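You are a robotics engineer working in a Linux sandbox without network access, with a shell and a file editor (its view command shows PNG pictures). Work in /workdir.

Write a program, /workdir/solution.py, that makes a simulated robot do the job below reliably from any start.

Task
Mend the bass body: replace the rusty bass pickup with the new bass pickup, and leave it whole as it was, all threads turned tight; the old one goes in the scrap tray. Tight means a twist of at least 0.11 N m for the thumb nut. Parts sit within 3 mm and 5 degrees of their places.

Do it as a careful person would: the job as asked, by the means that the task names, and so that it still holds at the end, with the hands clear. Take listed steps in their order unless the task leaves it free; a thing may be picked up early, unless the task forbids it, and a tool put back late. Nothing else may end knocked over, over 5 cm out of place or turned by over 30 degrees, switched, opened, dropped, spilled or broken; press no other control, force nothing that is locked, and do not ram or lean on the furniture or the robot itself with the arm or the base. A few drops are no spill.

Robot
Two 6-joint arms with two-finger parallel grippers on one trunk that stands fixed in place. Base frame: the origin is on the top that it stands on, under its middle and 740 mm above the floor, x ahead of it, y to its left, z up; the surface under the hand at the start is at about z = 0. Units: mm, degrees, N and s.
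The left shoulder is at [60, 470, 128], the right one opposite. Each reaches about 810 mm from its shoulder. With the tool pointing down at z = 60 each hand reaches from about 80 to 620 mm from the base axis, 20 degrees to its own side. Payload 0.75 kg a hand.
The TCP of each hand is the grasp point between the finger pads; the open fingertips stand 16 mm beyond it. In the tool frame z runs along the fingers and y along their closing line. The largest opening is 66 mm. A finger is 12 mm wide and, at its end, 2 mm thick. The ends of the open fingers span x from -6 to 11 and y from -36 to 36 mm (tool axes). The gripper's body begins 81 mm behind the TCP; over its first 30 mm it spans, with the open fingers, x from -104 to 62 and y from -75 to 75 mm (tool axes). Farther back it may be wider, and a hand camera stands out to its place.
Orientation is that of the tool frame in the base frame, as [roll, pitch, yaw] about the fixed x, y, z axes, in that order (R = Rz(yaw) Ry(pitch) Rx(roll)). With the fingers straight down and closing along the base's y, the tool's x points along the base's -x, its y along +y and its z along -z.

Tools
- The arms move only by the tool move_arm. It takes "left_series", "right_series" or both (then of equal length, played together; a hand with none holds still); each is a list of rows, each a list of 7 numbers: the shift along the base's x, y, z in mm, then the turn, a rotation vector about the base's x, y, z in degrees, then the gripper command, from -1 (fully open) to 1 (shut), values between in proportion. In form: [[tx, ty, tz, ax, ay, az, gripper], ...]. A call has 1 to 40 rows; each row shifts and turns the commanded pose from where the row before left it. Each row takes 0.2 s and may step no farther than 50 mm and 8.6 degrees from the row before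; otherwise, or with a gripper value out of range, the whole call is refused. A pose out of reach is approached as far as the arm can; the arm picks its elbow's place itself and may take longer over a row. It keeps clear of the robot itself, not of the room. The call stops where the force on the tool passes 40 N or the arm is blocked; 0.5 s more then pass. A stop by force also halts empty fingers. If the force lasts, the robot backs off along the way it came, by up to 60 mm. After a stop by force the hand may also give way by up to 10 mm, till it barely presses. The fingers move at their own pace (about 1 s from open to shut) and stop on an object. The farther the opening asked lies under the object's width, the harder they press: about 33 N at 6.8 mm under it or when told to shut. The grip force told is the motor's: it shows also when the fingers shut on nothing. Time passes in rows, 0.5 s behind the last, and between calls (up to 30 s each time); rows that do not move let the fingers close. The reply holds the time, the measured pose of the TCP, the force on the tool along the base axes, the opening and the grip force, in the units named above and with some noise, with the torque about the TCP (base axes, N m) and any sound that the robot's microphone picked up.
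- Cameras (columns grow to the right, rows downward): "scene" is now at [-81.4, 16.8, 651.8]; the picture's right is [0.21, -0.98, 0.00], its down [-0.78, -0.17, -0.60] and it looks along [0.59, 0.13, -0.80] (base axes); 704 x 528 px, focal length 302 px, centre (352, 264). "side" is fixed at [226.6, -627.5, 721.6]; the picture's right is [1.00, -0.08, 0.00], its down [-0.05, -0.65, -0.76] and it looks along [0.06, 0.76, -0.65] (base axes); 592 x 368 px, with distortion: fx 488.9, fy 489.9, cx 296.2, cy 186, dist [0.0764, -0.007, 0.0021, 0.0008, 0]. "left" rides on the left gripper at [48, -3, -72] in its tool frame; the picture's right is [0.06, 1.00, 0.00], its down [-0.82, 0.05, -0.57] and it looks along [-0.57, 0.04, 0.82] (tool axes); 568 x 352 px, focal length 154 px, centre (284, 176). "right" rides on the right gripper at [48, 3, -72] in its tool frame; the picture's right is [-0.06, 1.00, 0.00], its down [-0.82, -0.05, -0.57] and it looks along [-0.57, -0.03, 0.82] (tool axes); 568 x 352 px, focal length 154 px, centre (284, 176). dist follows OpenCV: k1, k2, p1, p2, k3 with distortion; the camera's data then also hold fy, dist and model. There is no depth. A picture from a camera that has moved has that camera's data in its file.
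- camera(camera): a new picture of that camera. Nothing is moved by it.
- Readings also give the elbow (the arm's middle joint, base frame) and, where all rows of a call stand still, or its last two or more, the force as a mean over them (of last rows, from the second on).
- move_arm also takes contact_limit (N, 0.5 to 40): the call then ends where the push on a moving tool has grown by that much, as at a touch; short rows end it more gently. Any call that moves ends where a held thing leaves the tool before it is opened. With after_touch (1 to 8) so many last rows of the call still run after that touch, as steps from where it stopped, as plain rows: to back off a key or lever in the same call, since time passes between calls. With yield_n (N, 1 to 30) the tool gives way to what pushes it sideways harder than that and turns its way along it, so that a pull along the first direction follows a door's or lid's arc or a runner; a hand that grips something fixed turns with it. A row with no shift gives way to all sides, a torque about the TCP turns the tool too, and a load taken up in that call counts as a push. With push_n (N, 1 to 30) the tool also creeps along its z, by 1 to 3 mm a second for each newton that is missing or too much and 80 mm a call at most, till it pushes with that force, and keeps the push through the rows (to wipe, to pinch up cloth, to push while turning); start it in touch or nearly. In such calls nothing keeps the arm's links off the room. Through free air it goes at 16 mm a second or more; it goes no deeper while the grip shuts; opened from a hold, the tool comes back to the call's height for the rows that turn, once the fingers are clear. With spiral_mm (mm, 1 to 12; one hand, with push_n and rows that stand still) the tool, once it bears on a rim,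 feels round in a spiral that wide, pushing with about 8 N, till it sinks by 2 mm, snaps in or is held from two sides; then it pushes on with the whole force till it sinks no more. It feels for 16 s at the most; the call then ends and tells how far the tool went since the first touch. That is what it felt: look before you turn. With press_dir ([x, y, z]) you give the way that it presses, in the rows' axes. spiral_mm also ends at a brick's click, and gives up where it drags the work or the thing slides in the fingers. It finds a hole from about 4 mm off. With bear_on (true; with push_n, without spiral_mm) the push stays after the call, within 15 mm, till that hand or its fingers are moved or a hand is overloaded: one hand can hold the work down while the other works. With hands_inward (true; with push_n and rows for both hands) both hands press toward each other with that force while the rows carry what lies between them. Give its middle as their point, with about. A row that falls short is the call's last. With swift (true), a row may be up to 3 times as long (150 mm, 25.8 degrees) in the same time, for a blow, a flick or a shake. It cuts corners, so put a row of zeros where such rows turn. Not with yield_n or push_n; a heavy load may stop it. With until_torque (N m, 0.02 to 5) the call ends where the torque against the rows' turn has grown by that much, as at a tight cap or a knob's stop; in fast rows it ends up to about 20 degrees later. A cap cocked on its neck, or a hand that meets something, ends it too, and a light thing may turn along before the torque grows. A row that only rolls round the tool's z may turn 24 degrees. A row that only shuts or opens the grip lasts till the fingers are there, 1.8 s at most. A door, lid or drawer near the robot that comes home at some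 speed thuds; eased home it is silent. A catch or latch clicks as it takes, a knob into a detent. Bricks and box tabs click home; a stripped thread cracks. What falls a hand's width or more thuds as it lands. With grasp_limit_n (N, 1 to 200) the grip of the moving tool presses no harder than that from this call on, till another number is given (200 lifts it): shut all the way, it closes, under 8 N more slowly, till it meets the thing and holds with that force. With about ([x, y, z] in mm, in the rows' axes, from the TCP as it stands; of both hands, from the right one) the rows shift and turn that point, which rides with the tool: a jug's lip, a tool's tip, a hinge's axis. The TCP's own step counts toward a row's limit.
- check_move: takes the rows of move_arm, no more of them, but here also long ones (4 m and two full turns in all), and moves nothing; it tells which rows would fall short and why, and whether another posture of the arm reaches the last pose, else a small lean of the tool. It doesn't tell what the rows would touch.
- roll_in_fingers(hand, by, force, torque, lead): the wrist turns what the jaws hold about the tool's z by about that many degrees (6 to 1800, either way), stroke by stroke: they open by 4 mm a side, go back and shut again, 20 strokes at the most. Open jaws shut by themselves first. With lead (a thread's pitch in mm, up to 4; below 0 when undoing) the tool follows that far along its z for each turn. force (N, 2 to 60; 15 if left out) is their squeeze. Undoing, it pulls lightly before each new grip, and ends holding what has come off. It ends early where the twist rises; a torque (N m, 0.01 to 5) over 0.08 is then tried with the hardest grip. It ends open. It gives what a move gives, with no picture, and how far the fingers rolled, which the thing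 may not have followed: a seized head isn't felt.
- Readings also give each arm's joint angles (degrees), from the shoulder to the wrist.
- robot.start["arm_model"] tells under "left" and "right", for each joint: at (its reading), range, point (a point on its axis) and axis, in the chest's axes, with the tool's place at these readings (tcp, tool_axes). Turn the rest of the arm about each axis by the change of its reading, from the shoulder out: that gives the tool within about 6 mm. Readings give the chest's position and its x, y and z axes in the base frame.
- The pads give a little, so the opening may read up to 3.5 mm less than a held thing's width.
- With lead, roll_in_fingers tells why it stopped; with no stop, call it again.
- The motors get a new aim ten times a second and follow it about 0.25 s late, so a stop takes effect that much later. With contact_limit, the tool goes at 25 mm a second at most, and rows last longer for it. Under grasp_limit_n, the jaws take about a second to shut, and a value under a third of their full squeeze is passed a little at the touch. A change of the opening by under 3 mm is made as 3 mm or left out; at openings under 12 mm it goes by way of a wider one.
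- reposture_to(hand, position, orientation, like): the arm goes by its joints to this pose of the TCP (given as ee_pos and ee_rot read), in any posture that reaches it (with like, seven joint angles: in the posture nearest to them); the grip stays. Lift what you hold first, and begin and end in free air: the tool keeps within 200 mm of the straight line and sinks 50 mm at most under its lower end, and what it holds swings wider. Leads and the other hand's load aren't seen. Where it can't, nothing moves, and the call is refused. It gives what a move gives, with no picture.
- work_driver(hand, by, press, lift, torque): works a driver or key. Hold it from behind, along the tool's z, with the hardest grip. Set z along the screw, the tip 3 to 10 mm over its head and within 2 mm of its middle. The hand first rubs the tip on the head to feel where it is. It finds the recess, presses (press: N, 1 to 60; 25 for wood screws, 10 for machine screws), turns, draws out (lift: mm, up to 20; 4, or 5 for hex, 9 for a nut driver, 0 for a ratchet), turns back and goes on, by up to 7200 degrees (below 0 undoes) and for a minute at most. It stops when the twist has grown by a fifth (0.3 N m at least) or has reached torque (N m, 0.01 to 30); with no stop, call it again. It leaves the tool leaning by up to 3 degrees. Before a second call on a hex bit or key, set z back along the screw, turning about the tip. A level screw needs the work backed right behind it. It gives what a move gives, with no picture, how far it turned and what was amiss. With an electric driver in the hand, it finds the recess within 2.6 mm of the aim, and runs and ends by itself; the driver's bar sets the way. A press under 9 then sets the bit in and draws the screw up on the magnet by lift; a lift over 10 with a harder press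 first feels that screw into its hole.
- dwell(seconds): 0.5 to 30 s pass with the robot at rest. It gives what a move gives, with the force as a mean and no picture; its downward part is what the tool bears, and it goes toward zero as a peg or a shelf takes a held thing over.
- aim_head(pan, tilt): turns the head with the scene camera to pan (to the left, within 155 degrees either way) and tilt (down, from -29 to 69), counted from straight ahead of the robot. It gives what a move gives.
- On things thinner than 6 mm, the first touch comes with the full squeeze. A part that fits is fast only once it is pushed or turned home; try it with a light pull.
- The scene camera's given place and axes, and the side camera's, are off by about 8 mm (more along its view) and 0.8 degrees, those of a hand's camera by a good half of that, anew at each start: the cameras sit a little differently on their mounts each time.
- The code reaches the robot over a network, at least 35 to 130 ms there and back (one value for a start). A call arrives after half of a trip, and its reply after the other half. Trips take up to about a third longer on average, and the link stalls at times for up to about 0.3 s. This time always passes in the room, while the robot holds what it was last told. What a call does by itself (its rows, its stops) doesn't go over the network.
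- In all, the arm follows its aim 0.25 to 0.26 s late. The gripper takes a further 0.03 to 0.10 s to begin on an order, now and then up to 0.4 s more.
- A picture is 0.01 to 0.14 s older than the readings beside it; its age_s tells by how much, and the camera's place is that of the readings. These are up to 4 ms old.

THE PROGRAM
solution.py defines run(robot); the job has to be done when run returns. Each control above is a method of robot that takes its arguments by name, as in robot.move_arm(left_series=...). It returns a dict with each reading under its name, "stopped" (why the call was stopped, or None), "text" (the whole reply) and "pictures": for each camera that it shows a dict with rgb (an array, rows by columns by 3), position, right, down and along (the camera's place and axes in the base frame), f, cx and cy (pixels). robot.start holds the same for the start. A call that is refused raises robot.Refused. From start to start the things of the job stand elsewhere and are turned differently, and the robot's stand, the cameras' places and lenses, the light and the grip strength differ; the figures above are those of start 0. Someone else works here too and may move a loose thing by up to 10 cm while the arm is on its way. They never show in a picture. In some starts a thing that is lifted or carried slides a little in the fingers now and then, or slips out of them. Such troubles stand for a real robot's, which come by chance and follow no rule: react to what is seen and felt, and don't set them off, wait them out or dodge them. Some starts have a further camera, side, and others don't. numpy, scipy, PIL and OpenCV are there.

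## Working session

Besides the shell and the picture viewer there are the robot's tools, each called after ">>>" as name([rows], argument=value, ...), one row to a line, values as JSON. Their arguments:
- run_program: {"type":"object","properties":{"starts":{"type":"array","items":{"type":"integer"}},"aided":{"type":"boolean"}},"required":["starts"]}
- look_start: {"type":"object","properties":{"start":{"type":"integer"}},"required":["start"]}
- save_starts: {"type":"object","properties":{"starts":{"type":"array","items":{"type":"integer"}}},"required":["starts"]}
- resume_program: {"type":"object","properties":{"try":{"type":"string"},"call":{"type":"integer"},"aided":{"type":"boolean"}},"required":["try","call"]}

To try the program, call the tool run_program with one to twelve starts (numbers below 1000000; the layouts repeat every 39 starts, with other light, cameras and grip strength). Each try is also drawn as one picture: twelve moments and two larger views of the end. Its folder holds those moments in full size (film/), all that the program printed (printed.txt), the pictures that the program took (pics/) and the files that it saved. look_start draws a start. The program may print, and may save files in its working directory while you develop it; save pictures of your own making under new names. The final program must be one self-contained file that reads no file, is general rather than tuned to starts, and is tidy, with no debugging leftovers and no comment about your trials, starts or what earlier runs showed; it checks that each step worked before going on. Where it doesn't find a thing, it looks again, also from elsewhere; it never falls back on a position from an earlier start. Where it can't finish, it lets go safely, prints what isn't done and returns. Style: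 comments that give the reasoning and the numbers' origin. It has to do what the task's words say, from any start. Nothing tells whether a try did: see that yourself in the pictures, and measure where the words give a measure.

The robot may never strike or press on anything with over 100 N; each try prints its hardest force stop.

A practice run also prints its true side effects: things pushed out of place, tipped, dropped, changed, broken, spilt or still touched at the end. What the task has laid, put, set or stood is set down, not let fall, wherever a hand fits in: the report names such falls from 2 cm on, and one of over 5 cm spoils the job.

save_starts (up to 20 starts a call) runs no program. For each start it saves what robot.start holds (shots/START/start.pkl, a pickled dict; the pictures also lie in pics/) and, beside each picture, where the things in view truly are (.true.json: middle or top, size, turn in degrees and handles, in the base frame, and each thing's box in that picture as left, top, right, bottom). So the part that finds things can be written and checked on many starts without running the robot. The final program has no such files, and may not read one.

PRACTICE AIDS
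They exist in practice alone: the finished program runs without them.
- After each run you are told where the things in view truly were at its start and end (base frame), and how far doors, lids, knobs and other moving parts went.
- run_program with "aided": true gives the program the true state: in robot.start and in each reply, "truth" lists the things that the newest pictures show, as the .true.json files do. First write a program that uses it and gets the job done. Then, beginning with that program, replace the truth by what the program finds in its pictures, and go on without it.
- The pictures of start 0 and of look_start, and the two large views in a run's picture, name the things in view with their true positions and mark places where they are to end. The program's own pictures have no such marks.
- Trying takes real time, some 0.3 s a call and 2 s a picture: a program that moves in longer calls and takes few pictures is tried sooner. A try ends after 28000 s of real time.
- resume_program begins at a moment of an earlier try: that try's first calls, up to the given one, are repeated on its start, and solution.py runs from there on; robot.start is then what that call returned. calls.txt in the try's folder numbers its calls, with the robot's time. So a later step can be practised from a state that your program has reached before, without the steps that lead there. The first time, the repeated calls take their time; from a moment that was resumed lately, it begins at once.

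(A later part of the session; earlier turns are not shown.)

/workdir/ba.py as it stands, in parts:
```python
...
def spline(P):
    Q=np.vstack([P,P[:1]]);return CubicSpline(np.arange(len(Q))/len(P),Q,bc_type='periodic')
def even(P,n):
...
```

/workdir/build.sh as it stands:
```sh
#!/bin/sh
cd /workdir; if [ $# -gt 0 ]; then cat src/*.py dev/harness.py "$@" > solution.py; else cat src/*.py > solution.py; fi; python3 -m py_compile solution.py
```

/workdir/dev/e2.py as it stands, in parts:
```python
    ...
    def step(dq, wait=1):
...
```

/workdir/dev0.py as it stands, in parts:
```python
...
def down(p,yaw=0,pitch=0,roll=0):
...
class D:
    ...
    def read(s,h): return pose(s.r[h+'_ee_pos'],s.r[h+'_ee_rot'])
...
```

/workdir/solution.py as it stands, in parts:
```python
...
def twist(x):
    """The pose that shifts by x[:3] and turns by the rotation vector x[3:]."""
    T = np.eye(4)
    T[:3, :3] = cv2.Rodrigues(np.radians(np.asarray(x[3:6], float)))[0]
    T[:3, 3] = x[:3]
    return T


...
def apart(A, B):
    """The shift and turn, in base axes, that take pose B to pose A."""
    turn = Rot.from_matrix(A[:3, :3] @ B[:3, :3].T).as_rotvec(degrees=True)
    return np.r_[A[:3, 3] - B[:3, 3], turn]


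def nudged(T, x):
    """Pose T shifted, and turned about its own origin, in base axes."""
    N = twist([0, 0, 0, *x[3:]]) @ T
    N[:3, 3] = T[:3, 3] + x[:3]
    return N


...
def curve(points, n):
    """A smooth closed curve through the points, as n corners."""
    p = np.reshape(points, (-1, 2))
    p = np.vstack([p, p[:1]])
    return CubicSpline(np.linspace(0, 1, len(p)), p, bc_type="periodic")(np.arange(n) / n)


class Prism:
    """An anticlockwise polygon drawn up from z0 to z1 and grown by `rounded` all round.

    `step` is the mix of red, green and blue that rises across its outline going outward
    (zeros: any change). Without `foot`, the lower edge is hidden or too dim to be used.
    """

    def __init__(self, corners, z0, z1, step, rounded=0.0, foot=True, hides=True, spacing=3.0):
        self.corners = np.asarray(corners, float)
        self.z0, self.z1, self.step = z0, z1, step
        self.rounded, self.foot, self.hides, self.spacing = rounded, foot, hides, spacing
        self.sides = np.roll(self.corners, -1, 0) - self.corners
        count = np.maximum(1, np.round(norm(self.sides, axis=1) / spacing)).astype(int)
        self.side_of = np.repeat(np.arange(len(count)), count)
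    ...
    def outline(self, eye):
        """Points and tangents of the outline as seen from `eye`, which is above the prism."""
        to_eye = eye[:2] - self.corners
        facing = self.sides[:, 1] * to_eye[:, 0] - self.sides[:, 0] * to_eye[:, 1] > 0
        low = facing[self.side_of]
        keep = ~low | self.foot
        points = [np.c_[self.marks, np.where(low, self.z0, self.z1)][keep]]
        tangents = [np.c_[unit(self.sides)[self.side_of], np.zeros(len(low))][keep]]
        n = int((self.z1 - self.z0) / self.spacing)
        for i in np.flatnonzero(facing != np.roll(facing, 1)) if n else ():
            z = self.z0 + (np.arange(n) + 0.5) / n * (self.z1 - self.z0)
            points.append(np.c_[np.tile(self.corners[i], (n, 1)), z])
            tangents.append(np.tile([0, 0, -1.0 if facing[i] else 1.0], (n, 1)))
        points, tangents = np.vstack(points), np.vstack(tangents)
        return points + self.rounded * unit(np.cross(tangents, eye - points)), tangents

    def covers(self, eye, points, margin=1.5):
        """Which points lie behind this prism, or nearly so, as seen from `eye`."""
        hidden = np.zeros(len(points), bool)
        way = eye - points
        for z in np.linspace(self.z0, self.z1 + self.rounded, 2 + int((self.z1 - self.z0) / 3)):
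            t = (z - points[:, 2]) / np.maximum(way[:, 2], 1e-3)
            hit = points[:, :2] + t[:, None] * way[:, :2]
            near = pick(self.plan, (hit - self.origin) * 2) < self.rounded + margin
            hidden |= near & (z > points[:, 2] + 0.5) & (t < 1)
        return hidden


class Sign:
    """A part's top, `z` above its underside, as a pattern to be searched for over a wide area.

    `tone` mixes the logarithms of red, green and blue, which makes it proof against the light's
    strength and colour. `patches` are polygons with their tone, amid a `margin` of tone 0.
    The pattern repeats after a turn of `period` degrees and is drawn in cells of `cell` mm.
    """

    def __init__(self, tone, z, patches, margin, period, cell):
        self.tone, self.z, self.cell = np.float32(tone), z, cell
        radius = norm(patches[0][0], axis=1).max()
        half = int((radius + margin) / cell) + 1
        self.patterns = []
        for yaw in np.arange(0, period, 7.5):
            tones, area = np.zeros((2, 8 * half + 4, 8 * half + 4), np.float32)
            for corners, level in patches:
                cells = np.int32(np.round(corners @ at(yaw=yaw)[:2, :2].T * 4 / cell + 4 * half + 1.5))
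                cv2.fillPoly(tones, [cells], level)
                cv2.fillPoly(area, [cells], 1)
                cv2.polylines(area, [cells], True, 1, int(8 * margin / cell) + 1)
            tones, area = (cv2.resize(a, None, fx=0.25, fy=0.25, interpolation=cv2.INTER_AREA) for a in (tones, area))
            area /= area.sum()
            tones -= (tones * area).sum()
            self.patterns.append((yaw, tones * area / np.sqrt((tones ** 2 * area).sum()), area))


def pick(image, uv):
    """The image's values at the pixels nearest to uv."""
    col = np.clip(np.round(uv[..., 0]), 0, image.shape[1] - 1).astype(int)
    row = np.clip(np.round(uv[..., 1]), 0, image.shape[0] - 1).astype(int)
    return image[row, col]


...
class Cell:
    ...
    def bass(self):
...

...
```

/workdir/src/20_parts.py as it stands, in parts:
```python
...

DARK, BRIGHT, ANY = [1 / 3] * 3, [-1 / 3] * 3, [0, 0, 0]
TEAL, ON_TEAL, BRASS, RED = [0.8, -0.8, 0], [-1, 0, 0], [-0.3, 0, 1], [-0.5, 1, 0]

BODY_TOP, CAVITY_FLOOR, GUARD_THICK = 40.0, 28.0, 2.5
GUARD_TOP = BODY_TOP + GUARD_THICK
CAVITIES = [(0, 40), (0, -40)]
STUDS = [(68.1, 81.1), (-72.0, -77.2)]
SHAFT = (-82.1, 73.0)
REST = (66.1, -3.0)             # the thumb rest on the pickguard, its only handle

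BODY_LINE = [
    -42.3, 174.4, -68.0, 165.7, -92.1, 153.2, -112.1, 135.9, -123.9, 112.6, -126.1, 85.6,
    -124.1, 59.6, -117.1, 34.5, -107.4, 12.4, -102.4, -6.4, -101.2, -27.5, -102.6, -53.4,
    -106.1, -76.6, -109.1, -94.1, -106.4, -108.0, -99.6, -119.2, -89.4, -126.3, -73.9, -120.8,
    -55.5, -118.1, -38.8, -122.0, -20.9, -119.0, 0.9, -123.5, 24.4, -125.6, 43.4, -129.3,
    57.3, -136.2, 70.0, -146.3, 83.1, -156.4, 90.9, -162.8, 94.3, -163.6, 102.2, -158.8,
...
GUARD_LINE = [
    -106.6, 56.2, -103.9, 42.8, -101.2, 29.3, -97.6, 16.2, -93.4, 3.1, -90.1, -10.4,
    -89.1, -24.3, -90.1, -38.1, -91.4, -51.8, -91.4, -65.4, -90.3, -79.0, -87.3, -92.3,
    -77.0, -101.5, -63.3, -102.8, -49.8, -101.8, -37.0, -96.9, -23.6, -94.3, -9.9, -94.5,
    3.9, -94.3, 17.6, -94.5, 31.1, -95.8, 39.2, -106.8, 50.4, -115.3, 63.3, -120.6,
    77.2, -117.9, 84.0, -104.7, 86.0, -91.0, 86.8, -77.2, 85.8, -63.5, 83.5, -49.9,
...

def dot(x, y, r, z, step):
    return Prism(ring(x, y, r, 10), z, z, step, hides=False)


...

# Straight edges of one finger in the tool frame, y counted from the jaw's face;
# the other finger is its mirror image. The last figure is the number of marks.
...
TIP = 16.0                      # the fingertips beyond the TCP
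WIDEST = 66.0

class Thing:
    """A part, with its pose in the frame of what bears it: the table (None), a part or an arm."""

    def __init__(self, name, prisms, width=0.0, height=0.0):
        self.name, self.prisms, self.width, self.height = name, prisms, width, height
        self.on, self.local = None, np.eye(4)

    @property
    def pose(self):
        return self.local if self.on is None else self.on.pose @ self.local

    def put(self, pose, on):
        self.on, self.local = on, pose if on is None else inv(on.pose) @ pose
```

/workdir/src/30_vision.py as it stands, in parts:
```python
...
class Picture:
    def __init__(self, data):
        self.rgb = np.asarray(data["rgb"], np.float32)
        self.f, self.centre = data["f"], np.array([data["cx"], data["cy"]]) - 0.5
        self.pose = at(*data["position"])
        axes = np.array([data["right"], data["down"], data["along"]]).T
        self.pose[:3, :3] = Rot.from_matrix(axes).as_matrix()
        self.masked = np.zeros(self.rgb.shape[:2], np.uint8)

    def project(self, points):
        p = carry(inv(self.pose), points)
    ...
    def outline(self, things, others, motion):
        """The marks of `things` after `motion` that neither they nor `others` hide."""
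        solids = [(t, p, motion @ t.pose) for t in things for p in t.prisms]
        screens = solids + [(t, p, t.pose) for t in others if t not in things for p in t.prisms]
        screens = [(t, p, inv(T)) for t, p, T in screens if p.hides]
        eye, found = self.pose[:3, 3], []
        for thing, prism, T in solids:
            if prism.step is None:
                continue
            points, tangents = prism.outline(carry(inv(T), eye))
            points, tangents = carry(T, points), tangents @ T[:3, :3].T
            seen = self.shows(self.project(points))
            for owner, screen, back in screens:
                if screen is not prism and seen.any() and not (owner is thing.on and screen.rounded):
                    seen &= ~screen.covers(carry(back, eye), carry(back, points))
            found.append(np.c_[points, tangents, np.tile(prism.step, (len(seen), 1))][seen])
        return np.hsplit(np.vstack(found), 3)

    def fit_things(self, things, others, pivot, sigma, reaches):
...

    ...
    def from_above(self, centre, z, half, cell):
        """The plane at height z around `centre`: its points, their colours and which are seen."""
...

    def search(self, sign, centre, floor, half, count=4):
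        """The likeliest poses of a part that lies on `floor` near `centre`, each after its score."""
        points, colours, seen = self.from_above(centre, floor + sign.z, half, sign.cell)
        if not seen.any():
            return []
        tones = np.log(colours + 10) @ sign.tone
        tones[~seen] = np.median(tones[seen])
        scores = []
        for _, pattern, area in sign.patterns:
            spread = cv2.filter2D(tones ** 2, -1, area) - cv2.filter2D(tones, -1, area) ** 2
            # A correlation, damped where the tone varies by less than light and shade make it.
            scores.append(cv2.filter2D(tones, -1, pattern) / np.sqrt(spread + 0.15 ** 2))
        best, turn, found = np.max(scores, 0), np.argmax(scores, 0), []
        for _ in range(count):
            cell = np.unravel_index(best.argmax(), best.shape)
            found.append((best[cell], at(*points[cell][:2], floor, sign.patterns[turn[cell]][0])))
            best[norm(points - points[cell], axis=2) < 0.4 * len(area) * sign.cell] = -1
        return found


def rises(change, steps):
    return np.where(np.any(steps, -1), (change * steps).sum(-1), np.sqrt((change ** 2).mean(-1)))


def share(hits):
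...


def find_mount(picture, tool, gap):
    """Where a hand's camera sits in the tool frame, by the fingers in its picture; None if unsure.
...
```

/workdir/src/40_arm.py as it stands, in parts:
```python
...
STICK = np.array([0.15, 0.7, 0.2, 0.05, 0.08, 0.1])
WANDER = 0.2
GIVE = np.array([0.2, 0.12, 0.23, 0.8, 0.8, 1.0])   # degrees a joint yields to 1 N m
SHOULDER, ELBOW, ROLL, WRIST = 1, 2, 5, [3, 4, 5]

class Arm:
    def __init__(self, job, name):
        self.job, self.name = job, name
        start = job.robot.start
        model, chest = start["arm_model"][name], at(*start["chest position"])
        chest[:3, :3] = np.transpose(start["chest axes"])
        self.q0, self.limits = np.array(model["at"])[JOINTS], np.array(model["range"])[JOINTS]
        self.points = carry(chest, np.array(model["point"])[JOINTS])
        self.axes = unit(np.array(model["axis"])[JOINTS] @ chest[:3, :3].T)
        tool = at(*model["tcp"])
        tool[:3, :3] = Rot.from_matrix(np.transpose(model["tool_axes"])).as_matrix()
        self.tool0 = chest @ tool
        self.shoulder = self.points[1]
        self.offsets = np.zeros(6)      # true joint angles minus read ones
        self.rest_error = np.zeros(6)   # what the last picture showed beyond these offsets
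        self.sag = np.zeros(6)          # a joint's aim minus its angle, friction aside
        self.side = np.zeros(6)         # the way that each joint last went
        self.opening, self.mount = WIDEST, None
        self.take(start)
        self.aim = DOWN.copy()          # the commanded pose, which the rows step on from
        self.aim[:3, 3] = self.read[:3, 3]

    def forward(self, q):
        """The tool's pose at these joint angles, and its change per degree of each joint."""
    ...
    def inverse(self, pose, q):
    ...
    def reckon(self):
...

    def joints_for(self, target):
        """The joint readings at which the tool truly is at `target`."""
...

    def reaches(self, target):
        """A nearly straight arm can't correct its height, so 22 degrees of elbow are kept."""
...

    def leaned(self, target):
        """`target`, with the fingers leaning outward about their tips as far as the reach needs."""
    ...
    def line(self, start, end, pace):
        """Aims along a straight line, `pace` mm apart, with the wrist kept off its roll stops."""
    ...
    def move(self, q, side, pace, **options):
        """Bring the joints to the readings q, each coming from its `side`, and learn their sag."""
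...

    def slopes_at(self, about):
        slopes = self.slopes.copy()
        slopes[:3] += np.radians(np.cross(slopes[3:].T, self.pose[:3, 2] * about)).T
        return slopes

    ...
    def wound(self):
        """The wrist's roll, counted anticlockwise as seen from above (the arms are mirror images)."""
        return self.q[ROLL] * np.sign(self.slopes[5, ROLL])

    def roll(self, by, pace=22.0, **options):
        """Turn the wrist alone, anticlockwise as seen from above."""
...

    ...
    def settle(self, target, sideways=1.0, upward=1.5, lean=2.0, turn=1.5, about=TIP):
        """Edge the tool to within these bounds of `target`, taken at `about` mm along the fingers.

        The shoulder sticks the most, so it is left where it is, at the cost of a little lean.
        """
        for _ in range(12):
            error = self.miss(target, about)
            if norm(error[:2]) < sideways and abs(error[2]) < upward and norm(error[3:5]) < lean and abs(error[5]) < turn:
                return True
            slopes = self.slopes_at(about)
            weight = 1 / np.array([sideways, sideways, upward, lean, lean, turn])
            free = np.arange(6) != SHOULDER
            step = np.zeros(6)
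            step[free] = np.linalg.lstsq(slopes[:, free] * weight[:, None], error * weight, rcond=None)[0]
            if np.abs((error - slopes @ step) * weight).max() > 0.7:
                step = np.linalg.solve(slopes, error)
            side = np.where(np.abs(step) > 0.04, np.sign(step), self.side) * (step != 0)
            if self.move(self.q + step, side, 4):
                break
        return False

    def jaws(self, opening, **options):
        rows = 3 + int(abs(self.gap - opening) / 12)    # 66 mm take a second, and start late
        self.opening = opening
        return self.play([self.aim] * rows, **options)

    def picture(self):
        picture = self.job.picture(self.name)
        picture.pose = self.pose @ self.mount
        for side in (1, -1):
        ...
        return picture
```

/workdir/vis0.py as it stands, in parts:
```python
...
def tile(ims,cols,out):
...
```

View /workdir/v/a.png

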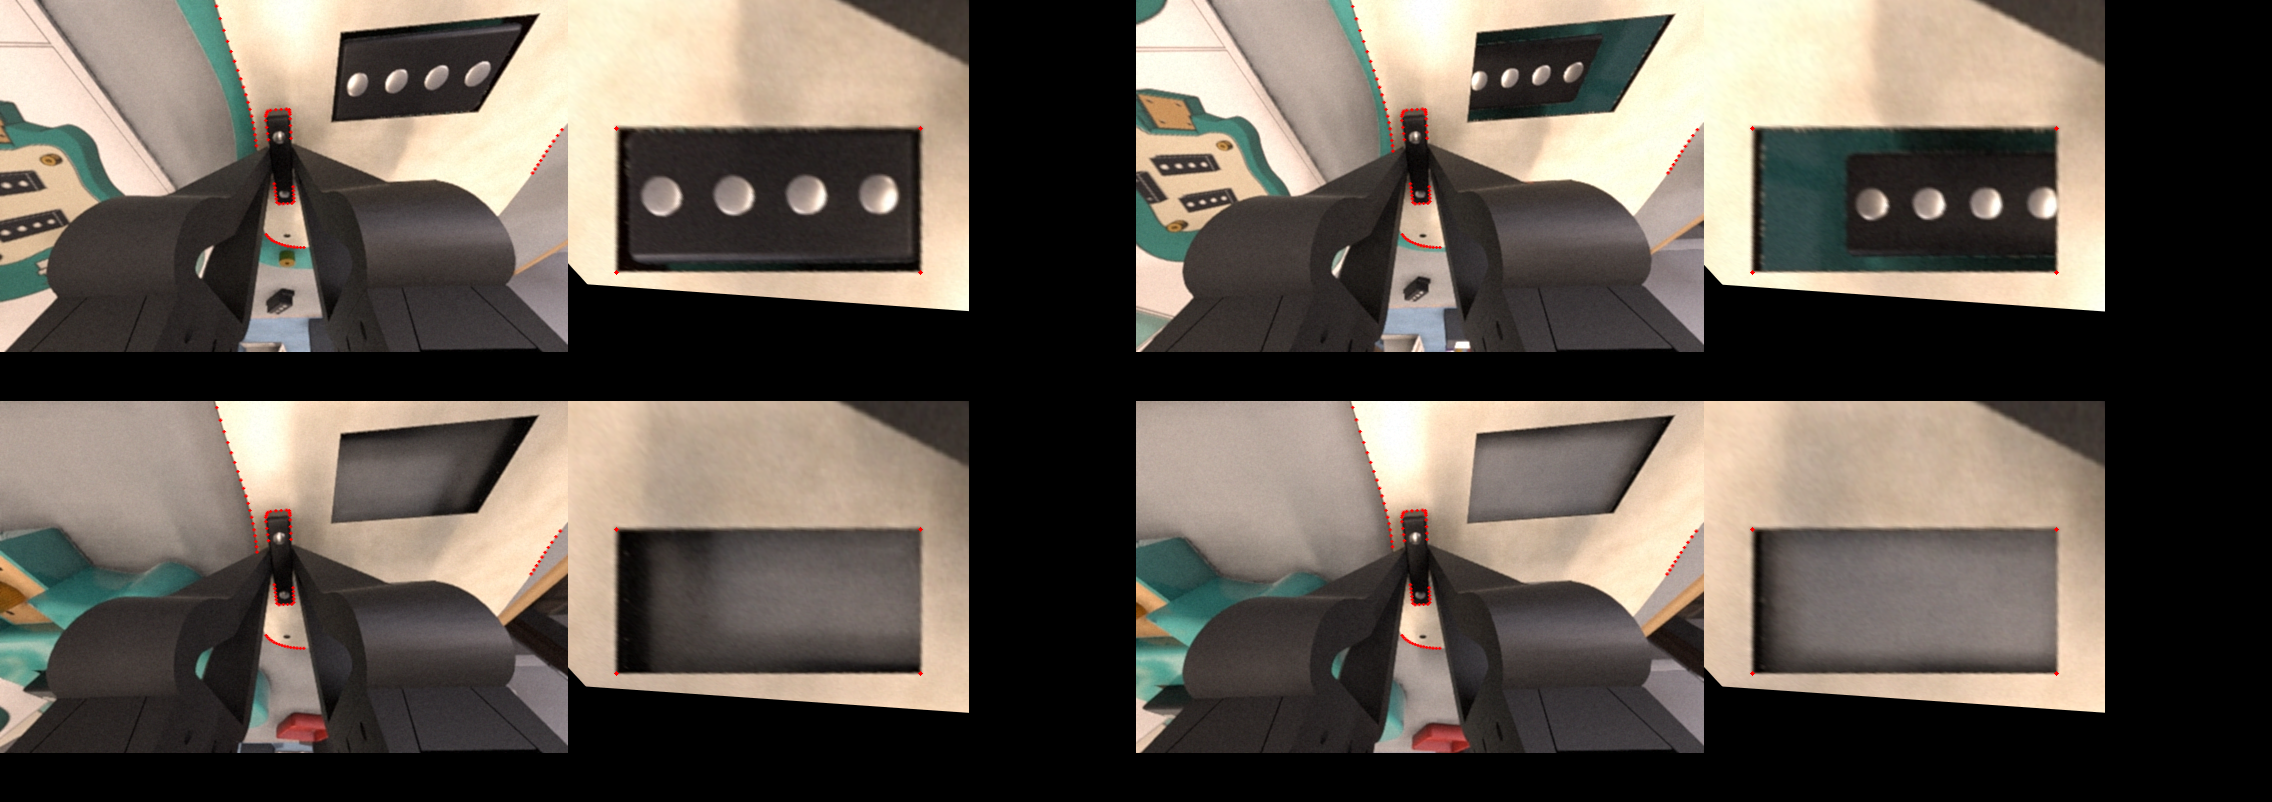

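```bash
cd /workdir && mkdir -p old && cp -r src old/src_a && cat > src/10_geom.py <<'E'
"""Replace the rusty pickup of a bass body, and put the body together again.

The knob, the two thumb nuts and the pickguard come off, the pickups are changed, and all goes
back in reverse. The parts have under a millimetre of play and the hands are read some
millimetres off, so every fine move is taken from what the hand's camera sees of the body.
"""
import itertools

import cv2
import numpy as np
from scipy.interpolate import CubicSpline
from scipy.spatial.transform import Rotation as Rot

inv, norm = np.linalg.inv, np.linalg.norm


class Mishap(Exception):
    """Something went amiss that another try may mend."""


class Trouble(Exception):
    """A step cannot be done."""


# --------------------------------------------------------------------------
# Poses: 4 x 4 matrices, in mm and degrees
# --------------------------------------------------------------------------

def twist(x):
    """The pose that shifts by x[:3] and turns by the rotation vector x[3:]."""
    T = np.eye(4)
    T[:3, :3] = cv2.Rodrigues(np.radians(np.asarray(x[3:6], float)))[0]
    T[:3, 3] = x[:3]
    return T


def at(x=0.0, y=0.0, z=0.0, yaw=0.0):
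    return twist([x, y, z, 0, 0, yaw])


def apart(A, B):
    """The shift and turn, in base axes, that take pose B to pose A."""
    turn = Rot.from_matrix(A[:3, :3] @ B[:3, :3].T).as_rotvec(degrees=True)
    return np.r_[A[:3, 3] - B[:3, 3], turn]


def nudged(T, x):
    """Pose T shifted, and turned about its own origin, in base axes."""
    N = twist([0, 0, 0, *x[3:]]) @ T
    N[:3, 3] = T[:3, 3] + x[:3]
    return N


def carry(T, points):
    return np.asarray(points, float) @ T[:3, :3].T + T[:3, 3]


def yaw_of(T):
    return np.degrees(np.arctan2(T[1, 0], T[0, 0]))


def level(T, z):
    """Pose T laid flat at height z."""
    return at(*T[:2, 3], z, yaw_of(T))


def aside(A, B):
    """How far two poses lie apart, as seen from above."""
    return norm(A[:2, 3] - B[:2, 3])


def wrap(angle):
    return (angle + 180) % 360 - 180


def unit(v):
    return v / (norm(v, axis=-1, keepdims=True) + 1e-12)


DOWN = np.diag([-1.0, 1.0, -1.0, 1.0])   # fingers down, closing along y, camera toward -x


# --------------------------------------------------------------------------
# Shapes that are looked for in the pictures
# --------------------------------------------------------------------------

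def rect(x, y, dx, dy):
    return np.array([[-1, -1], [1, -1], [1, 1], [-1, 1]]) * [dx / 2, dy / 2] + [x, y]


def ring(x, y, r, n=24):
    a = np.arange(n) * 2 * np.pi / n
    return np.c_[x + r * np.cos(a), y + r * np.sin(a)]


def curve(points, n):
    """A smooth closed curve through the points, as n corners."""
    p = np.reshape(points, (-1, 2))
    p = np.vstack([p, p[:1]])
    return CubicSpline(np.linspace(0, 1, len(p)), p, bc_type="periodic")(np.arange(n) / n)


def pick(image, uv):
    """The image's values at the pixels nearest to uv."""
    col = np.clip(np.round(uv[..., 0]), 0, image.shape[1] - 1).astype(int)
    row = np.clip(np.round(uv[..., 1]), 0, image.shape[0] - 1).astype(int)
    return image[row, col]


class Prism:
    """An anticlockwise polygon drawn up from z0 to z1 and grown by `rounded` all round.

    `step` is the mix of red, green and blue that rises across its outline going outward (zeros:
    any change; None: the prism only hides things). Without `foot`, the lower edge isn't used.
    """

    def __init__(self, corners, z0, z1, step, rounded=0.0, foot=True, hides=True, spacing=3.0, holes=()):
        self.corners = np.asarray(corners, float)
        self.z0, self.z1, self.step = z0, z1, step
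        self.rounded, self.foot, self.hides, self.spacing = rounded, foot, hides, spacing
        self.sides = np.roll(self.corners, -1, 0) - self.corners
        count = np.maximum(1, np.round(norm(self.sides, axis=1) / spacing)).astype(int)
        self.side_of = np.repeat(np.arange(len(count)), count)
        along = np.concatenate([(np.arange(n) + 0.5) / n for n in count])
        self.marks = self.corners[self.side_of] + along[:, None] * self.sides[self.side_of]
        # The distance from the polygon, in cells of half a millimetre.
        self.origin = self.corners.min(0) - 20
        cells = [np.int32(np.round((p - self.origin) * 2)) for p in (self.corners, *holes)]
        plan = np.ones(cells[0].max(0)[::-1] + 40, np.uint8)
        cv2.fillPoly(plan, cells, 0)
        self.plan = cv2.distanceTransform(plan, cv2.DIST_L2, 5) / 2

    def distance(self, points):
        return pick(self.plan, (points[..., :2] - self.origin) * 2) - self.rounded

    def outline(self, eye):
        """Points and tangents of the outline as seen from `eye`, which is above the prism."""
        to_eye = eye[:2] - self.corners
        facing = self.sides[:, 1] * to_eye[:, 0] - self.sides[:, 0] * to_eye[:, 1] > 0
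        low = facing[self.side_of]
        keep = ~low | self.foot
        points = [np.c_[self.marks, np.where(low, self.z0, self.z1)][keep]]
        tangents = [np.c_[unit(self.sides)[self.side_of], np.zeros(len(low))][keep]]
        n = int((self.z1 - self.z0) / self.spacing)
        for i in np.flatnonzero(facing != np.roll(facing, 1)) if n else ():
            z = self.z0 + (np.arange(n) + 0.5) / n * (self.z1 - self.z0)
            points.append(np.c_[np.tile(self.corners[i], (n, 1)), z])
            tangents.append(np.tile([0, 0, -1.0 if facing[i] else 1.0], (n, 1)))
        points, tangents = np.vstack(points), np.vstack(tangents)
        return points + self.rounded * unit(np.cross(tangents, eye - points)), tangents

    def covers(self, eye, points, margin=1.5):
        """Which points lie behind this prism, or nearly so, as seen from `eye`."""
        hidden = np.zeros(points.shape[:-1], bool)
        way = eye - points
        for z in np.linspace(self.z0, self.z1 + self.rounded, 2 + int((self.z1 - self.z0) / 3)):
            t = (z - points[..., 2]) / np.maximum(way[..., 2], 1e-3)
            near = self.distance(points + t[..., None] * way) < margin
            hidden |= near & (z > points[..., 2] + 0.5) & (t < 1)
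        return hidden


class Sign:
    """A part's top, `z` above its underside, as a pattern to be searched for over a wide area.

    `tone` mixes the logarithms of red, green and blue, which makes it proof against the light's
    strength and colour. `patches` are polygons with their tone, amid a `margin` of tone 0.
    The pattern repeats after a turn of `period` degrees and is drawn in cells of `cell` mm.
    """

    def __init__(self, tone, z, patches, margin, period, cell):
        self.tone, self.z, self.cell = np.float32(tone), z, cell
        self.radius = norm(patches[0][0], axis=1).max()
        half, self.patterns = int((self.radius + margin) / cell) + 1, []
        for yaw in np.arange(0, period, 7.5):
            tones, area = np.zeros((2, 8 * half + 4, 8 * half + 4), np.float32)   # four times as fine
            for corners, value in patches:
                cells = np.int32(np.round(corners @ at(yaw=yaw)[:2, :2].T * 4 / cell + 4 * half + 1.5))
                cv2.fillPoly(tones, [cells], value)
                cv2.fillPoly(area, [cells], 1)
                cv2.polylines(area, [cells], True, 1, int(8 * margin / cell) + 1)
            tones, area = (cv2.resize(a, None, fx=0.25, fy=0.25, interpolation=cv2.INTER_AREA)
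                           for a in (tones, area))
            self.patterns.append((yaw, tones, area / area.sum()))
E
python3 - <<'E'
s=open('/workdir/src/20_parts.py').read()
a=s.index('def dot(')
head=s[:a].replace('''DARK, BRIGHT, ANY = [1 / 3] * 3, [-1 / 3] * 3, [0, 0, 0]
''','''DARK, BRIGHT, ANY = [1 / 3] * 3, [-1 / 3] * 3, [0, 0, 0]
''').replace('''REST = (66.1, -3.0)             # the thumb rest on the pickguard, its only handle
''','''REST = (66.1, -3.0)             # the thumb rest on the pickguard, its only handle
STUD_TOP, SHAFT_TOP, PICKUP_TOP = 50.0, 56.0, 55.0
THREAD_TOP, PITCH = 47.6, 0.8   # a nut slips this far down its stud before the thread begins
POCKET, POCKET_FLOOR = (0, -130), 28.0      # where the neck would sit
TRAY_FLOOR = 4.0
''')
body='''def dot(corners, z, step):
    """A flat mark that hides nothing."""
    return Prism(corners, z, z, step, hides=False)


WINDOWS = [rect(*c, 76, 36) for c in CAVITIES]
BODY = [Prism(curve(BODY_LINE, 200), 5.8, 34.4, TEAL, rounded=5.6, spacing=9),
        Prism(rect(0, 142.4, 71.7, 50), 41.5, 42.1, ON_TEAL),                   # bridge plate
        Prism(rect(0, 165, 72, 6), 42, 55, None),                               # its back wall
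        Prism(rect(0, 134, 68, 12), 42, 51, None),                              # its saddles
        Prism(ring(-88.1, 127.0, 7.7, 6), 42, 42, ON_TEAL),                     # jack
        dot(ring(-88.1, 127.0, 2.9, 10), 42, DARK)]
GUARD = [Prism(curve(GUARD_LINE, 224), GUARD_THICK, GUARD_THICK, ON_TEAL, spacing=9, holes=WINDOWS),
         Prism(rect(*REST, 11, 54.7), 3.4, 16.4, DARK)] + [dot(w, GUARD_THICK, DARK) for w in WINDOWS]
PICKUP = [Prism(rect(0, 0, 70.2, 30.2), 2, 23.8, DARK, rounded=2, foot=False),  # cover
          Prism(rect(0, 0, 92, 34), 0, 11.3, DARK)]                             # flange
POLES = [dot(ring(x, 0, 4.85, 10), 26.9, BRIGHT) for x in (-27, -9, 9, 27)]
NUT = [Prism(ring(0, 0, 9.55), 0.3, 10.5, BRASS), dot(ring(0, 0, 2.5, 10), 11, [0.5, 0.5, 0])]
KNOB = [Prism(ring(0, 0, 10.5), 0.4, 18.4, ANY), dot(ring(0, 0, 10.2), 18.4, ANY)]
TRAY = [Prism(rect(0, 0, 108, 128), 1, 24, RED, spacing=6, hides=False)]

GREY = [1 / 3] * 3
BASS_SIGN = Sign([-1, 1.5, -0.5], 35, [(curve(BODY_LINE, 80), 1), (curve(GUARD_LINE, 80), 0.2)], 25, 360, 6)
GUARD_SIGN = Sign(GREY, GUARD_THICK, [(curve(GUARD_LINE, 80), 1), (rect(*REST, 11, 55), -1)]
                  + [(w, 0) for w in WINDOWS], 15, 360, 4)
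TRAY_SIGN = Sign([1, -1, 0], 18, [(rect(0, 0, 110, 130), 1)], 20, 180, 4)
NEW_SIGN = Sign(GREY, 26.5, [(rect(0, 0, 74, 34), -1)] + [(p.corners, 0.3) for p in POLES], 2, 180, 2)
OLD_SIGN = Sign(GREY, 20, [(rect(0, 0, 80, 34), -1)], 10, 180, 2)
NUT_SIGN = Sign([0.5, 0.5, -1], 9, [(ring(0, 0, 10), 1)], 6, 1, 1.5)
KNOB_SIGN = Sign([1, -1, 0], 19, [(ring(0, 0, 10.5), 1)], 6, 1, 1.5)

'''
b=s.index('# Straight edges of one finger'); c=s.index('class Thing')
tail='''class Thing:
    """A part, with its pose in the frame of what bears it: the table (None), a part or an arm.

    The fingertips take it at `hold`, in its own frame, and the jaws then read `width`.
    A `seated` part is in its place on the body; any other may have been moved since it was seen.
    """

    def __init__(self, name, prisms, sign, hold=None, width=0.0):
        self.name, self.prisms, self.sign, self.hold, self.width = name, prisms, sign, hold, width
        self.height = max(p.z1 + p.rounded for p in prisms)
        self.round = len(sign.patterns) == 1
        self.on, self.local, self.seated = None, None, False

    @property
    def pose(self):
        return self.local if self.on is None else self.on.pose @ self.local

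    def put(self, pose, on, seated=False):
        self.on, self.seated = on, seated
        self.local = pose if on is None else inv(on.pose) @ pose
'''
open('/workdir/src/20_parts.py','w').write(head+body+s[b:c]+tail)

s=open('/workdir/src/30_vision.py').read()
a=s.index('    def search(self'); b=s.index('def rises(')
s=s[:a]+'''    def search(self, sign, centre, floor, half, screens=()):
        """The four likeliest poses of a part that lies on `floor` near `centre`, with their scores."""
        points, colours, seen = self.from_above(centre, floor + sign.z, half + sign.radius, sign.cell)
        for thing in screens:
            back = inv(thing.pose)
            for prism in thing.prisms:
                if prism.hides:
                    seen &= ~prism.covers(carry(back, self.pose[:3, 3]), carry(back, points), 3)
        seen = np.float32(seen)
        tones, scores = np.log(np.maximum(colours, 0) + 10) @ sign.tone * seen, []
        for _, pattern, area in sign.patterns:
            sums = [cv2.filter2D(image, -1, kernel * area, borderType=cv2.BORDER_CONSTANT) for image, kernel in (
                (seen, 1), (seen, pattern), (seen, pattern ** 2), (tones, 1), (tones ** 2, 1), (tones, pattern))]
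            p, pp, t, tt, pt = sums[1:] / np.maximum(sums[0], 0.01)
            # The correlation over what is seen. It is damped where little is seen, and where the
            # tone varies by less than light and shade make it.
            spreads = (np.abs(pp - p * p) + 0.02) * (np.abs(tt - t * t) + 0.15 ** 2)
            scores.append((pt - p * t) / np.sqrt(spreads) * np.clip(sums[0] / 0.6, 0, 1))
        best, turn, found = np.max(scores, 0), np.argmax(scores, 0), []
        for _ in range(4):
            cell = np.unravel_index(best.argmax(), best.shape)
            found.append((best[cell], at(*points[cell][:2], floor, sign.patterns[turn[cell]][0])))
            best[norm(points - points[cell], axis=2) < sign.radius] = -1
        return found


'''+s[b:]
s=s.replace("if screen is not prism and seen.any() and not (owner is thing.on and screen.rounded):","if screen is not prism and seen.any():")
open('/workdir/src/30_vision.py','w').write(s)
E
grep -n "outline(self, things" -A22 src/30_vision.py; cat src/40_arm.py | sed -n 75,135p
```

```text
77:    def outline(self, things, others, motion):
78-        """The marks of `things` after `motion` that neither they nor `others` hide."""
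79-        solids = [(t, p, motion @ t.pose) for t in things for p in t.prisms]
80-        screens = solids + [(t, p, t.pose) for t in others if t not in things for p in t.prisms]
81-        screens = [(t, p, inv(T)) for t, p, T in screens if p.hides]
82-        eye, found = self.pose[:3, 3], []
83-        for thing, prism, T in solids:
84-            if prism.step is None:
85-                continue
86-            points, tangents = prism.outline(carry(inv(T), eye))
87-            points, tangents = carry(T, points), tangents @ T[:3, :3].T
88-            seen = self.shows(self.project(points))
89-            for owner, screen, back in screens:
90-                if screen is not prism and seen.any():
91-                    seen &= ~screen.covers(carry(back, eye), carry(back, points))
92-            found.append(np.c_[points, tangents, np.tile(prism.step, (len(seen), 1))][seen])
93-        return np.hsplit(np.vstack(found), 3)
94-
95-    def fit_things(self, things, others, pivot, sigma, reaches):
96-        return self.fit(lambda motion: self.outline(things, others, motion), pivot, sigma, reaches)
97-
98-    def merits(self, points, tangents, steps, blur):
99-        """A rough measure of how well each of many sets of marks lies on edges."""
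    def joints_for(self, target):
        """The joint readings at which the tool truly is at `target`."""
        return self.inverse(nudged(target, -self.rest_error), self.q + self.offsets) - self.offsets

    def reaches(self, target):
        """A nearly straight arm can't correct its height, so 22 degrees of elbow are kept."""
        q = self.joints_for(target)
        miss = apart(nudged(self.forward(q + self.offsets)[0], self.rest_error), target)
        return norm(miss) < 0.5 and q[ELBOW] > 22 and abs(q[ROLL]) < 170

    def leaned(self, target):
        """`target`, with the fingers leaning outward about their tips as far as the reach needs."""
        outward = unit((target[:3, 3] - self.shoulder) * [1, 1, 0])
        for lean in range(0, 46, 3):
            pose = nudged(target @ at(z=TIP), np.r_[0, 0, 0, lean * np.cross(outward, [0, 0, 1])]) @ at(z=-TIP)
            if self.reaches(pose):
                return pose
        return target

    def play(self, path, **options):
        """Play a row for each aim in `path`, at the present opening; returns why it stopped, if it did."""
        grip = float(np.clip(1 - 2 * self.opening / WIDEST, -1, 1))
        for first in range(0, len(path), 40):
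            aims = [self.aim] + path[first:first + 40]
            rows = [[*map(float, apart(b, a)), grip] for a, b in zip(aims, aims[1:])]
            reply = self.job.call("move_arm", **{self.name + "_series": rows}, **options)
            self.aim = self.read if "commanded pose is now" in reply["text"] else aims[-1]
            if reply["stopped"]:
                return reply["stopped"]
        return None

    def line(self, start, end, pace):
        """Aims along a straight line, `pace` mm apart, with the wrist kept off its roll stops."""
        roll = self.inverse(end, self.q)[ROLL] - self.inverse(start, self.q)[ROLL]
        roll *= np.sign(self.slopes[3:, ROLL] @ self.pose[:3, 2])
        way = apart(end @ at(yaw=-roll), start)
        turn = norm(way[3:] + roll * start[:3, 2])
        n = int(max(norm(way[:3]) / pace, turn / min(7.5, pace / 2))) + 1
        return [nudged(start, way * s) @ at(yaw=roll * s) for s in np.arange(1, n + 1) / n]

    def move(self, q, side, pace, **options):
        """Bring the joints to the readings q, each coming from its `side`, and learn their sag."""
        aim = self.forward(q + self.sag + STICK * side)[0]
        stopped = self.play(self.line(self.aim, aim, pace) + [aim] * 2, **options)
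        self.side = side
        if not stopped:
            # Only half of a miss is taken up, since the other half is as likely the wander.
            self.sag = np.clip(self.sag + 0.5 * (q - self.q), -3, 3)
        return stopped

    def go(self, target, pace=25.0, **options):
        if not self.reaches(target):
            raise Trouble(f"the {self.name} arm doesn't reach {target[:3, 3].round()}")
        q = self.joints_for(target)
        return self.move(q, np.where(np.abs(q - self.q) > WANDER, np.sign(q - self.q), self.side), pace, **options)

    def rise(self, height, pace=8.0):
        return self.go(self.leaned(nudged(self.pose, [0, 0, height, 0, 0, 0])), pace)

    def shift(self, way, pace=5.0, **options):
        """Shift the aim alone, for pushing and pulling."""
```

```bash
cd /workdir && python3 - <<'E'
s=open('src/10_geom.py').read()
s=s.replace('''        self.sides = np.roll(self.corners, -1, 0) - self.corners
        count = np.maximum(1, np.round(norm(self.sides, axis=1) / spacing)).astype(int)
        self.side_of = np.repeat(np.arange(len(count)), count)
        along = np.concatenate([(np.arange(n) + 0.5) / n for n in count])
        self.marks = self.corners[self.side_of] + along[:, None] * self.sides[self.side_of]
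''','').replace('''        cv2.fillPoly(plan, cells, 0)
        self.plan = cv2.distanceTransform(plan, cv2.DIST_L2, 5) / 2
''','''        cv2.fillPoly(plan, cells[:1], 0)
        cv2.fillPoly(plan, cells[1:], 1)
        self.plan = cv2.distanceTransform(plan, cv2.DIST_L2, 5) / 2
        self.sides = np.roll(self.corners, -1, 0) - self.corners
        count = np.maximum(1, np.round(norm(self.sides, axis=1) / spacing)).astype(int)
        side_of = np.repeat(np.arange(len(count)), count)
        along = np.concatenate([(np.arange(n) + 0.5) / n for n in count])
        marks = self.corners[side_of] + along[:, None] * self.sides[side_of]
        solid = self.distance(marks) < 1 - rounded
        self.marks, self.side_of = marks[solid], side_of[solid]
''')
open('src/10_geom.py','w').write(s)
s=open('src/20_parts.py').read()
s=s.replace("TEAL, rounded=5.6, spacing=9),","TEAL, rounded=5.6, spacing=9, holes=[rect(*POCKET, 71, 73)]),")
s=s.replace("        dot(ring(-88.1, 127.0, 2.9, 10), 42, DARK)]","        dot(ring(-88.1, 127.0, 2.9, 10), 42, DARK)] + [dot(rect(*c, 93.6, 35.6), BODY_TOP, DARK) for c in CAVITIES]")
open('src/20_parts.py','w').write(s)

s=open('src/40_arm.py').read()
a=s.index('    def leaned(self'); b=s.index('    def line(self')
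s=s[:a]+'''    def leaned(self, target, axis=None):
        """`target`, with the fingers leaning outward about their tips as far as the reach needs."""
        best = np.cross(unit((target[:3, 3] - self.shoulder) * [1, 1, 0]), [0, 0, 1])
        axis = best if axis is None else axis * np.sign(axis @ best)
        for lean in range(0, 46, 3):
            pose = nudged(target @ at(z=TIP), np.r_[0, 0, 0, lean * axis]) @ at(z=-TIP)
            if self.reaches(pose):
                return pose
        return target

    def play(self, path, **options):
        """Play a row for each aim in `path`; returns whether a stop that `options` ask for ended it."""
        grip = float(np.clip(1 - 2 * self.opening / WIDEST, -1, 1))
        for first in range(0, len(path), 40):
            aims = [self.aim] + path[first:first + 40]
            rows = [[*map(float, apart(b, a)), grip] for a, b in zip(aims, aims[1:])]
            reply = self.cell.call("move_arm", **{self.name + "_series": rows}, **options)
            self.aim = aims[-1]
            if "commanded pose is now" in reply["text"]:
                self.aim, self.sag, self.fresh = self.read, np.zeros(6), True
            if self.load and self.gap < self.load.width - 5:
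                thing = self.load
                thing.put(self.cell.landing(thing), None)
                raise Mishap(f"the {thing.name} slipped out of the fingers")
            if reply["stopped"]:
                if not options:
                    raise Mishap(f"the {self.name} arm {reply['stopped']}")
                return True
        return False

'''+s[b:]
a=s.index('    def move(self'); b=s.index('    def slopes_at(')
s=s[:a]+'''    def move(self, q, side, pace):
        """Bring the joints to the readings q in free air, each from its `side`, and learn their sag."""
        aim = self.forward(q + self.sag + STICK * side)[0]
        self.play(self.line(self.aim, aim, pace) + [aim] * 2)
        # Once the sag is known, half of a miss is taken up; the other half is as likely the wander.
        self.sag = np.clip(self.sag + (1 if self.fresh else 0.5) * (q - self.q), -4, 4)
        self.side, self.fresh = side, False

    def go(self, target, pace=25.0):
        if not self.reaches(target):
            raise Mishap(f"the {self.name} arm doesn't reach {target[:3, 3].round()}")
        q = self.joints_for(target)
        self.move(q, np.where(np.abs(q - self.q) > WANDER, np.sign(q - self.q), self.side), pace)

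    def rise(self, height, pace=8.0):
        self.go(self.leaned(at(z=height) @ self.pose), pace)

    def aim_at(self, aim, pace=2.0, **options):
        return self.play(self.line(self.aim, aim, pace) + [aim] * 2, **options)

    def dip(self, depth):
        """Lower the tool by the shoulder alone, which keeps it steadiest sideways."""
        q = self.inverse(self.aim, self.q)
        q[SHOULDER] += -depth / self.slopes[2, SHOULDER] + STICK[SHOULDER] * (1 - self.side[SHOULDER])
        self.side[SHOULDER] = 1
        self.aim_at(self.forward(q)[0])

    def before_dip(self, target, depth):
        """The pose from which a dip of `depth` ends at `target`."""
        return nudged(target, self.slopes[:, SHOULDER] * depth / self.slopes[2, SHOULDER])

    def bear(self, force, **options):
        """Press straight down with this force (pull, below 0); a free tool goes about 1 mm for 1 N."""
        torques = -force * np.degrees(self.slopes[2]) / 1000
        self.side = np.sign(torques.round(1))
        return self.aim_at(self.forward(self.q + self.sag + STICK * self.side + GIVE * torques)[0], 3, **options)

    def feel(self):
        """Let the robot feel round for the hole; 3 mm is twice what the hand misses its aim by."""
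        if not self.play([self.aim] * 3, push_n=6, spiral_mm=3, press_dir=[0, 0, -1]):
            # The search has left the aim somewhere unknown. A touch sets it to the measured pose.
            self.aim = self.read
            self.aim_at(at(z=-10) @ self.aim, contact_limit=1.5)

'''+s[b:]
s=s.replace('''            if self.move(self.q + step, side, 4):
                break
        return False''','''            self.move(self.q + step, side, 4)
        return False''')
s=s.replace('''    def jaws(self, opening, **options):
        rows = 3 + int(abs(self.gap - opening) / 12)    # 66 mm take a second, and start late
        self.opening = opening
        return self.play([self.aim] * rows, **options)
''','''    def jaws(self, opening):
        rows = 3 + int(abs(self.gap - opening) / 12)    # 66 mm take a second, and start late
        self.opening = opening
        self.play([self.aim] * rows)

    @property
    def load(self):
        return next((thing for thing in self.cell.things if thing.on is self), None)

    @property
    def tips(self):
        """The fingertips' height."""
        return (self.pose @ at(z=TIP))[2, 3]
''')
s=s.replace("def __init__(self, job, name):\n        self.job, self.name = job, name\n        start = job.robot.start","def __init__(self, cell, name):\n        self.cell, self.name = cell, name\n        start = cell.robot.start").replace("self.job.picture","self.cell.picture")
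s=s.replace("self.opening, self.mount = WIDEST, None","self.fresh = True               # the sag is yet to be learnt\n        self.opening, self.mount, self.has_looked = WIDEST, None, False")
s=s.replace("GIVE = np.array([0.2, 0.12, 0.23, 0.8, 0.8, 1.0])  ","GIVE = np.array([0.19] * 3 + [0.8] * 3)  ").replace("SHOULDER, ELBOW, ROLL, WRIST = 1, 2, 5, [3, 4, 5]","SHOULDER, ELBOW, ROLL = 1, 2, 5")
open('src/40_arm.py','w').write(s)
E
cat > src/50_cell.py <<'E'


# --------------------------------------------------------------------------
# The cell: where the arms and the things are, as far as the pictures tell
# --------------------------------------------------------------------------

class Cell:
    def __init__(self, robot):
        self.robot, self.heard = robot, ""
        self.body = Thing("bass body", BODY, BASS_SIGN)
        self.tray = Thing("scrap tray", TRAY, TRAY_SIGN)
        # The fingertips stay 2 to 5 mm above whatever a part stands on or in.
        self.guard = Thing("pickguard", GUARD, GUARD_SIGN, at(*REST, 5, 90), 11)
        self.knob = Thing("volume knob", KNOB, KNOB_SIGN, at(z=5), 20)
        self.nuts = [Thing("thumb nut", NUT, NUT_SIGN, at(z=4), 17) for _ in STUDS]
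        self.old = Thing("rusty pickup", PICKUP, OLD_SIGN, at(z=16), 33)
        self.good = Thing("sound pickup", PICKUP + POLES, NEW_SIGN, at(z=16), 33)
        self.new = Thing("new pickup", PICKUP + POLES, NEW_SIGN, at(z=16), 33)
        self.all = [self.body, self.tray, self.guard, self.knob, *self.nuts, self.old, self.good, self.new]
        self.arms = self.left, self.right = Arm(self, "left"), Arm(self, "right")
        # The variances of both arms' joint offsets (degrees), and of the body's x, y and yaw.
        self.doubt = np.diag(np.r_[[1.2, 1, 1.5, 3, 2, 4] * 2, 12, 12, 4] ** 2.0)

    @property
    def things(self):
        """The things that have been found."""
        return [thing for thing in self.all if thing.local is not None]

    def call(self, control, **arguments):
        reply = getattr(self.robot, control)(**arguments)
        self.heard += " ".join(line for line in reply["text"].splitlines() if line.startswith("heard"))
        for arm in self.arms:
            arm.take(reply)
        return reply

    def picture(self, camera):
        return Picture(self.robot.camera(camera=camera)["pictures"][camera])

    def ground(self, pose):
        """What lies under a pose, and its height there."""
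        def within(thing, xy, size):
            return (np.abs(carry(inv(thing.pose), pose[:3, 3])[:2] - xy) < np.divide(size, 2)).all()

        def over(thing):
            return thing.prisms[0].distance(carry(inv(thing.pose), pose[:3, 3])) <= 0

        if within(self.body, POCKET, (60, 62)):
            return self.body, POCKET_FLOOR
        if over(self.body):
            return self.body, GUARD_TOP if self.guard.seated and over(self.guard) else BODY_TOP
        if self.tray in self.things and within(self.tray, (0, 0), (104, 124)):
            return self.tray, TRAY_FLOOR
        return None, 0.0

    def landing(self, thing):
        return level(thing.pose, self.ground(thing.pose)[1])

    def look(self, arm):
        """Take a picture with a hand's camera, and learn from the bass in it where that hand is."""
        picture = arm.picture()
        fixed = [self.body] + [thing for thing in self.things if thing.seated and thing.on is self.body]

        def fits(sigma, reaches):
            motion, hits = picture.fit_things(fixed, self.things, picture.pose @ inv(arm.mount), sigma, reaches)
            if share(hits) > 0.55 and hits.sum() > 50:
                self.learn(arm, inv(motion) @ picture.pose @ inv(arm.mount))
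            return share(hits) > 0.55 and hits.sum() > 50, len(hits)

        picture.sure, in_view = fits([3, 3, 3, 1, 1, 1], (6, 4, 2, 2)) if arm.has_looked else (False, np.inf)
        if not picture.sure and in_view > 100 and aside(arm.pose, self.body.pose) < 200:
            # Much of the bass should show and doesn't: it has been moved, or the hand is read far off.
            rough = [8, 8, 8, 3, 3, 4], (20, 14, 9, 6, 4, 2, 2)
            if arm.has_looked:
                self.doubt[12:, 12:] += np.diag([20, 20, 5]) ** 2
            picture.sure = fits(*rough)[0]
            if not picture.sure:
                pose = picture.search(BASS_SIGN, self.body.pose[:2, 3], 0, 130)[0][1]
                picture.pose = self.body.pose @ inv(pose) @ picture.pose
                picture.sure = fits(*rough)[0]
        picture.pose = arm.pose @ arm.mount
        return picture

    def learn(self, arm, seen):
        """Share out how far a hand is seen from where it was reckoned (a Kalman filter).

        The joint offsets explain a hand's error to about 1.5 mm and 0.4 degrees. What is left
        over is kept too, since it holds as long as the hand stays nearby.
        """
        on_body, first = inv(self.body.pose) @ seen, 6 * self.arms.index(arm)
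        x, y = seen[:2, 3] - self.body.pose[:2, 3]
        H = np.zeros((6, 15))
        H[:, first:first + 6] = arm.slopes
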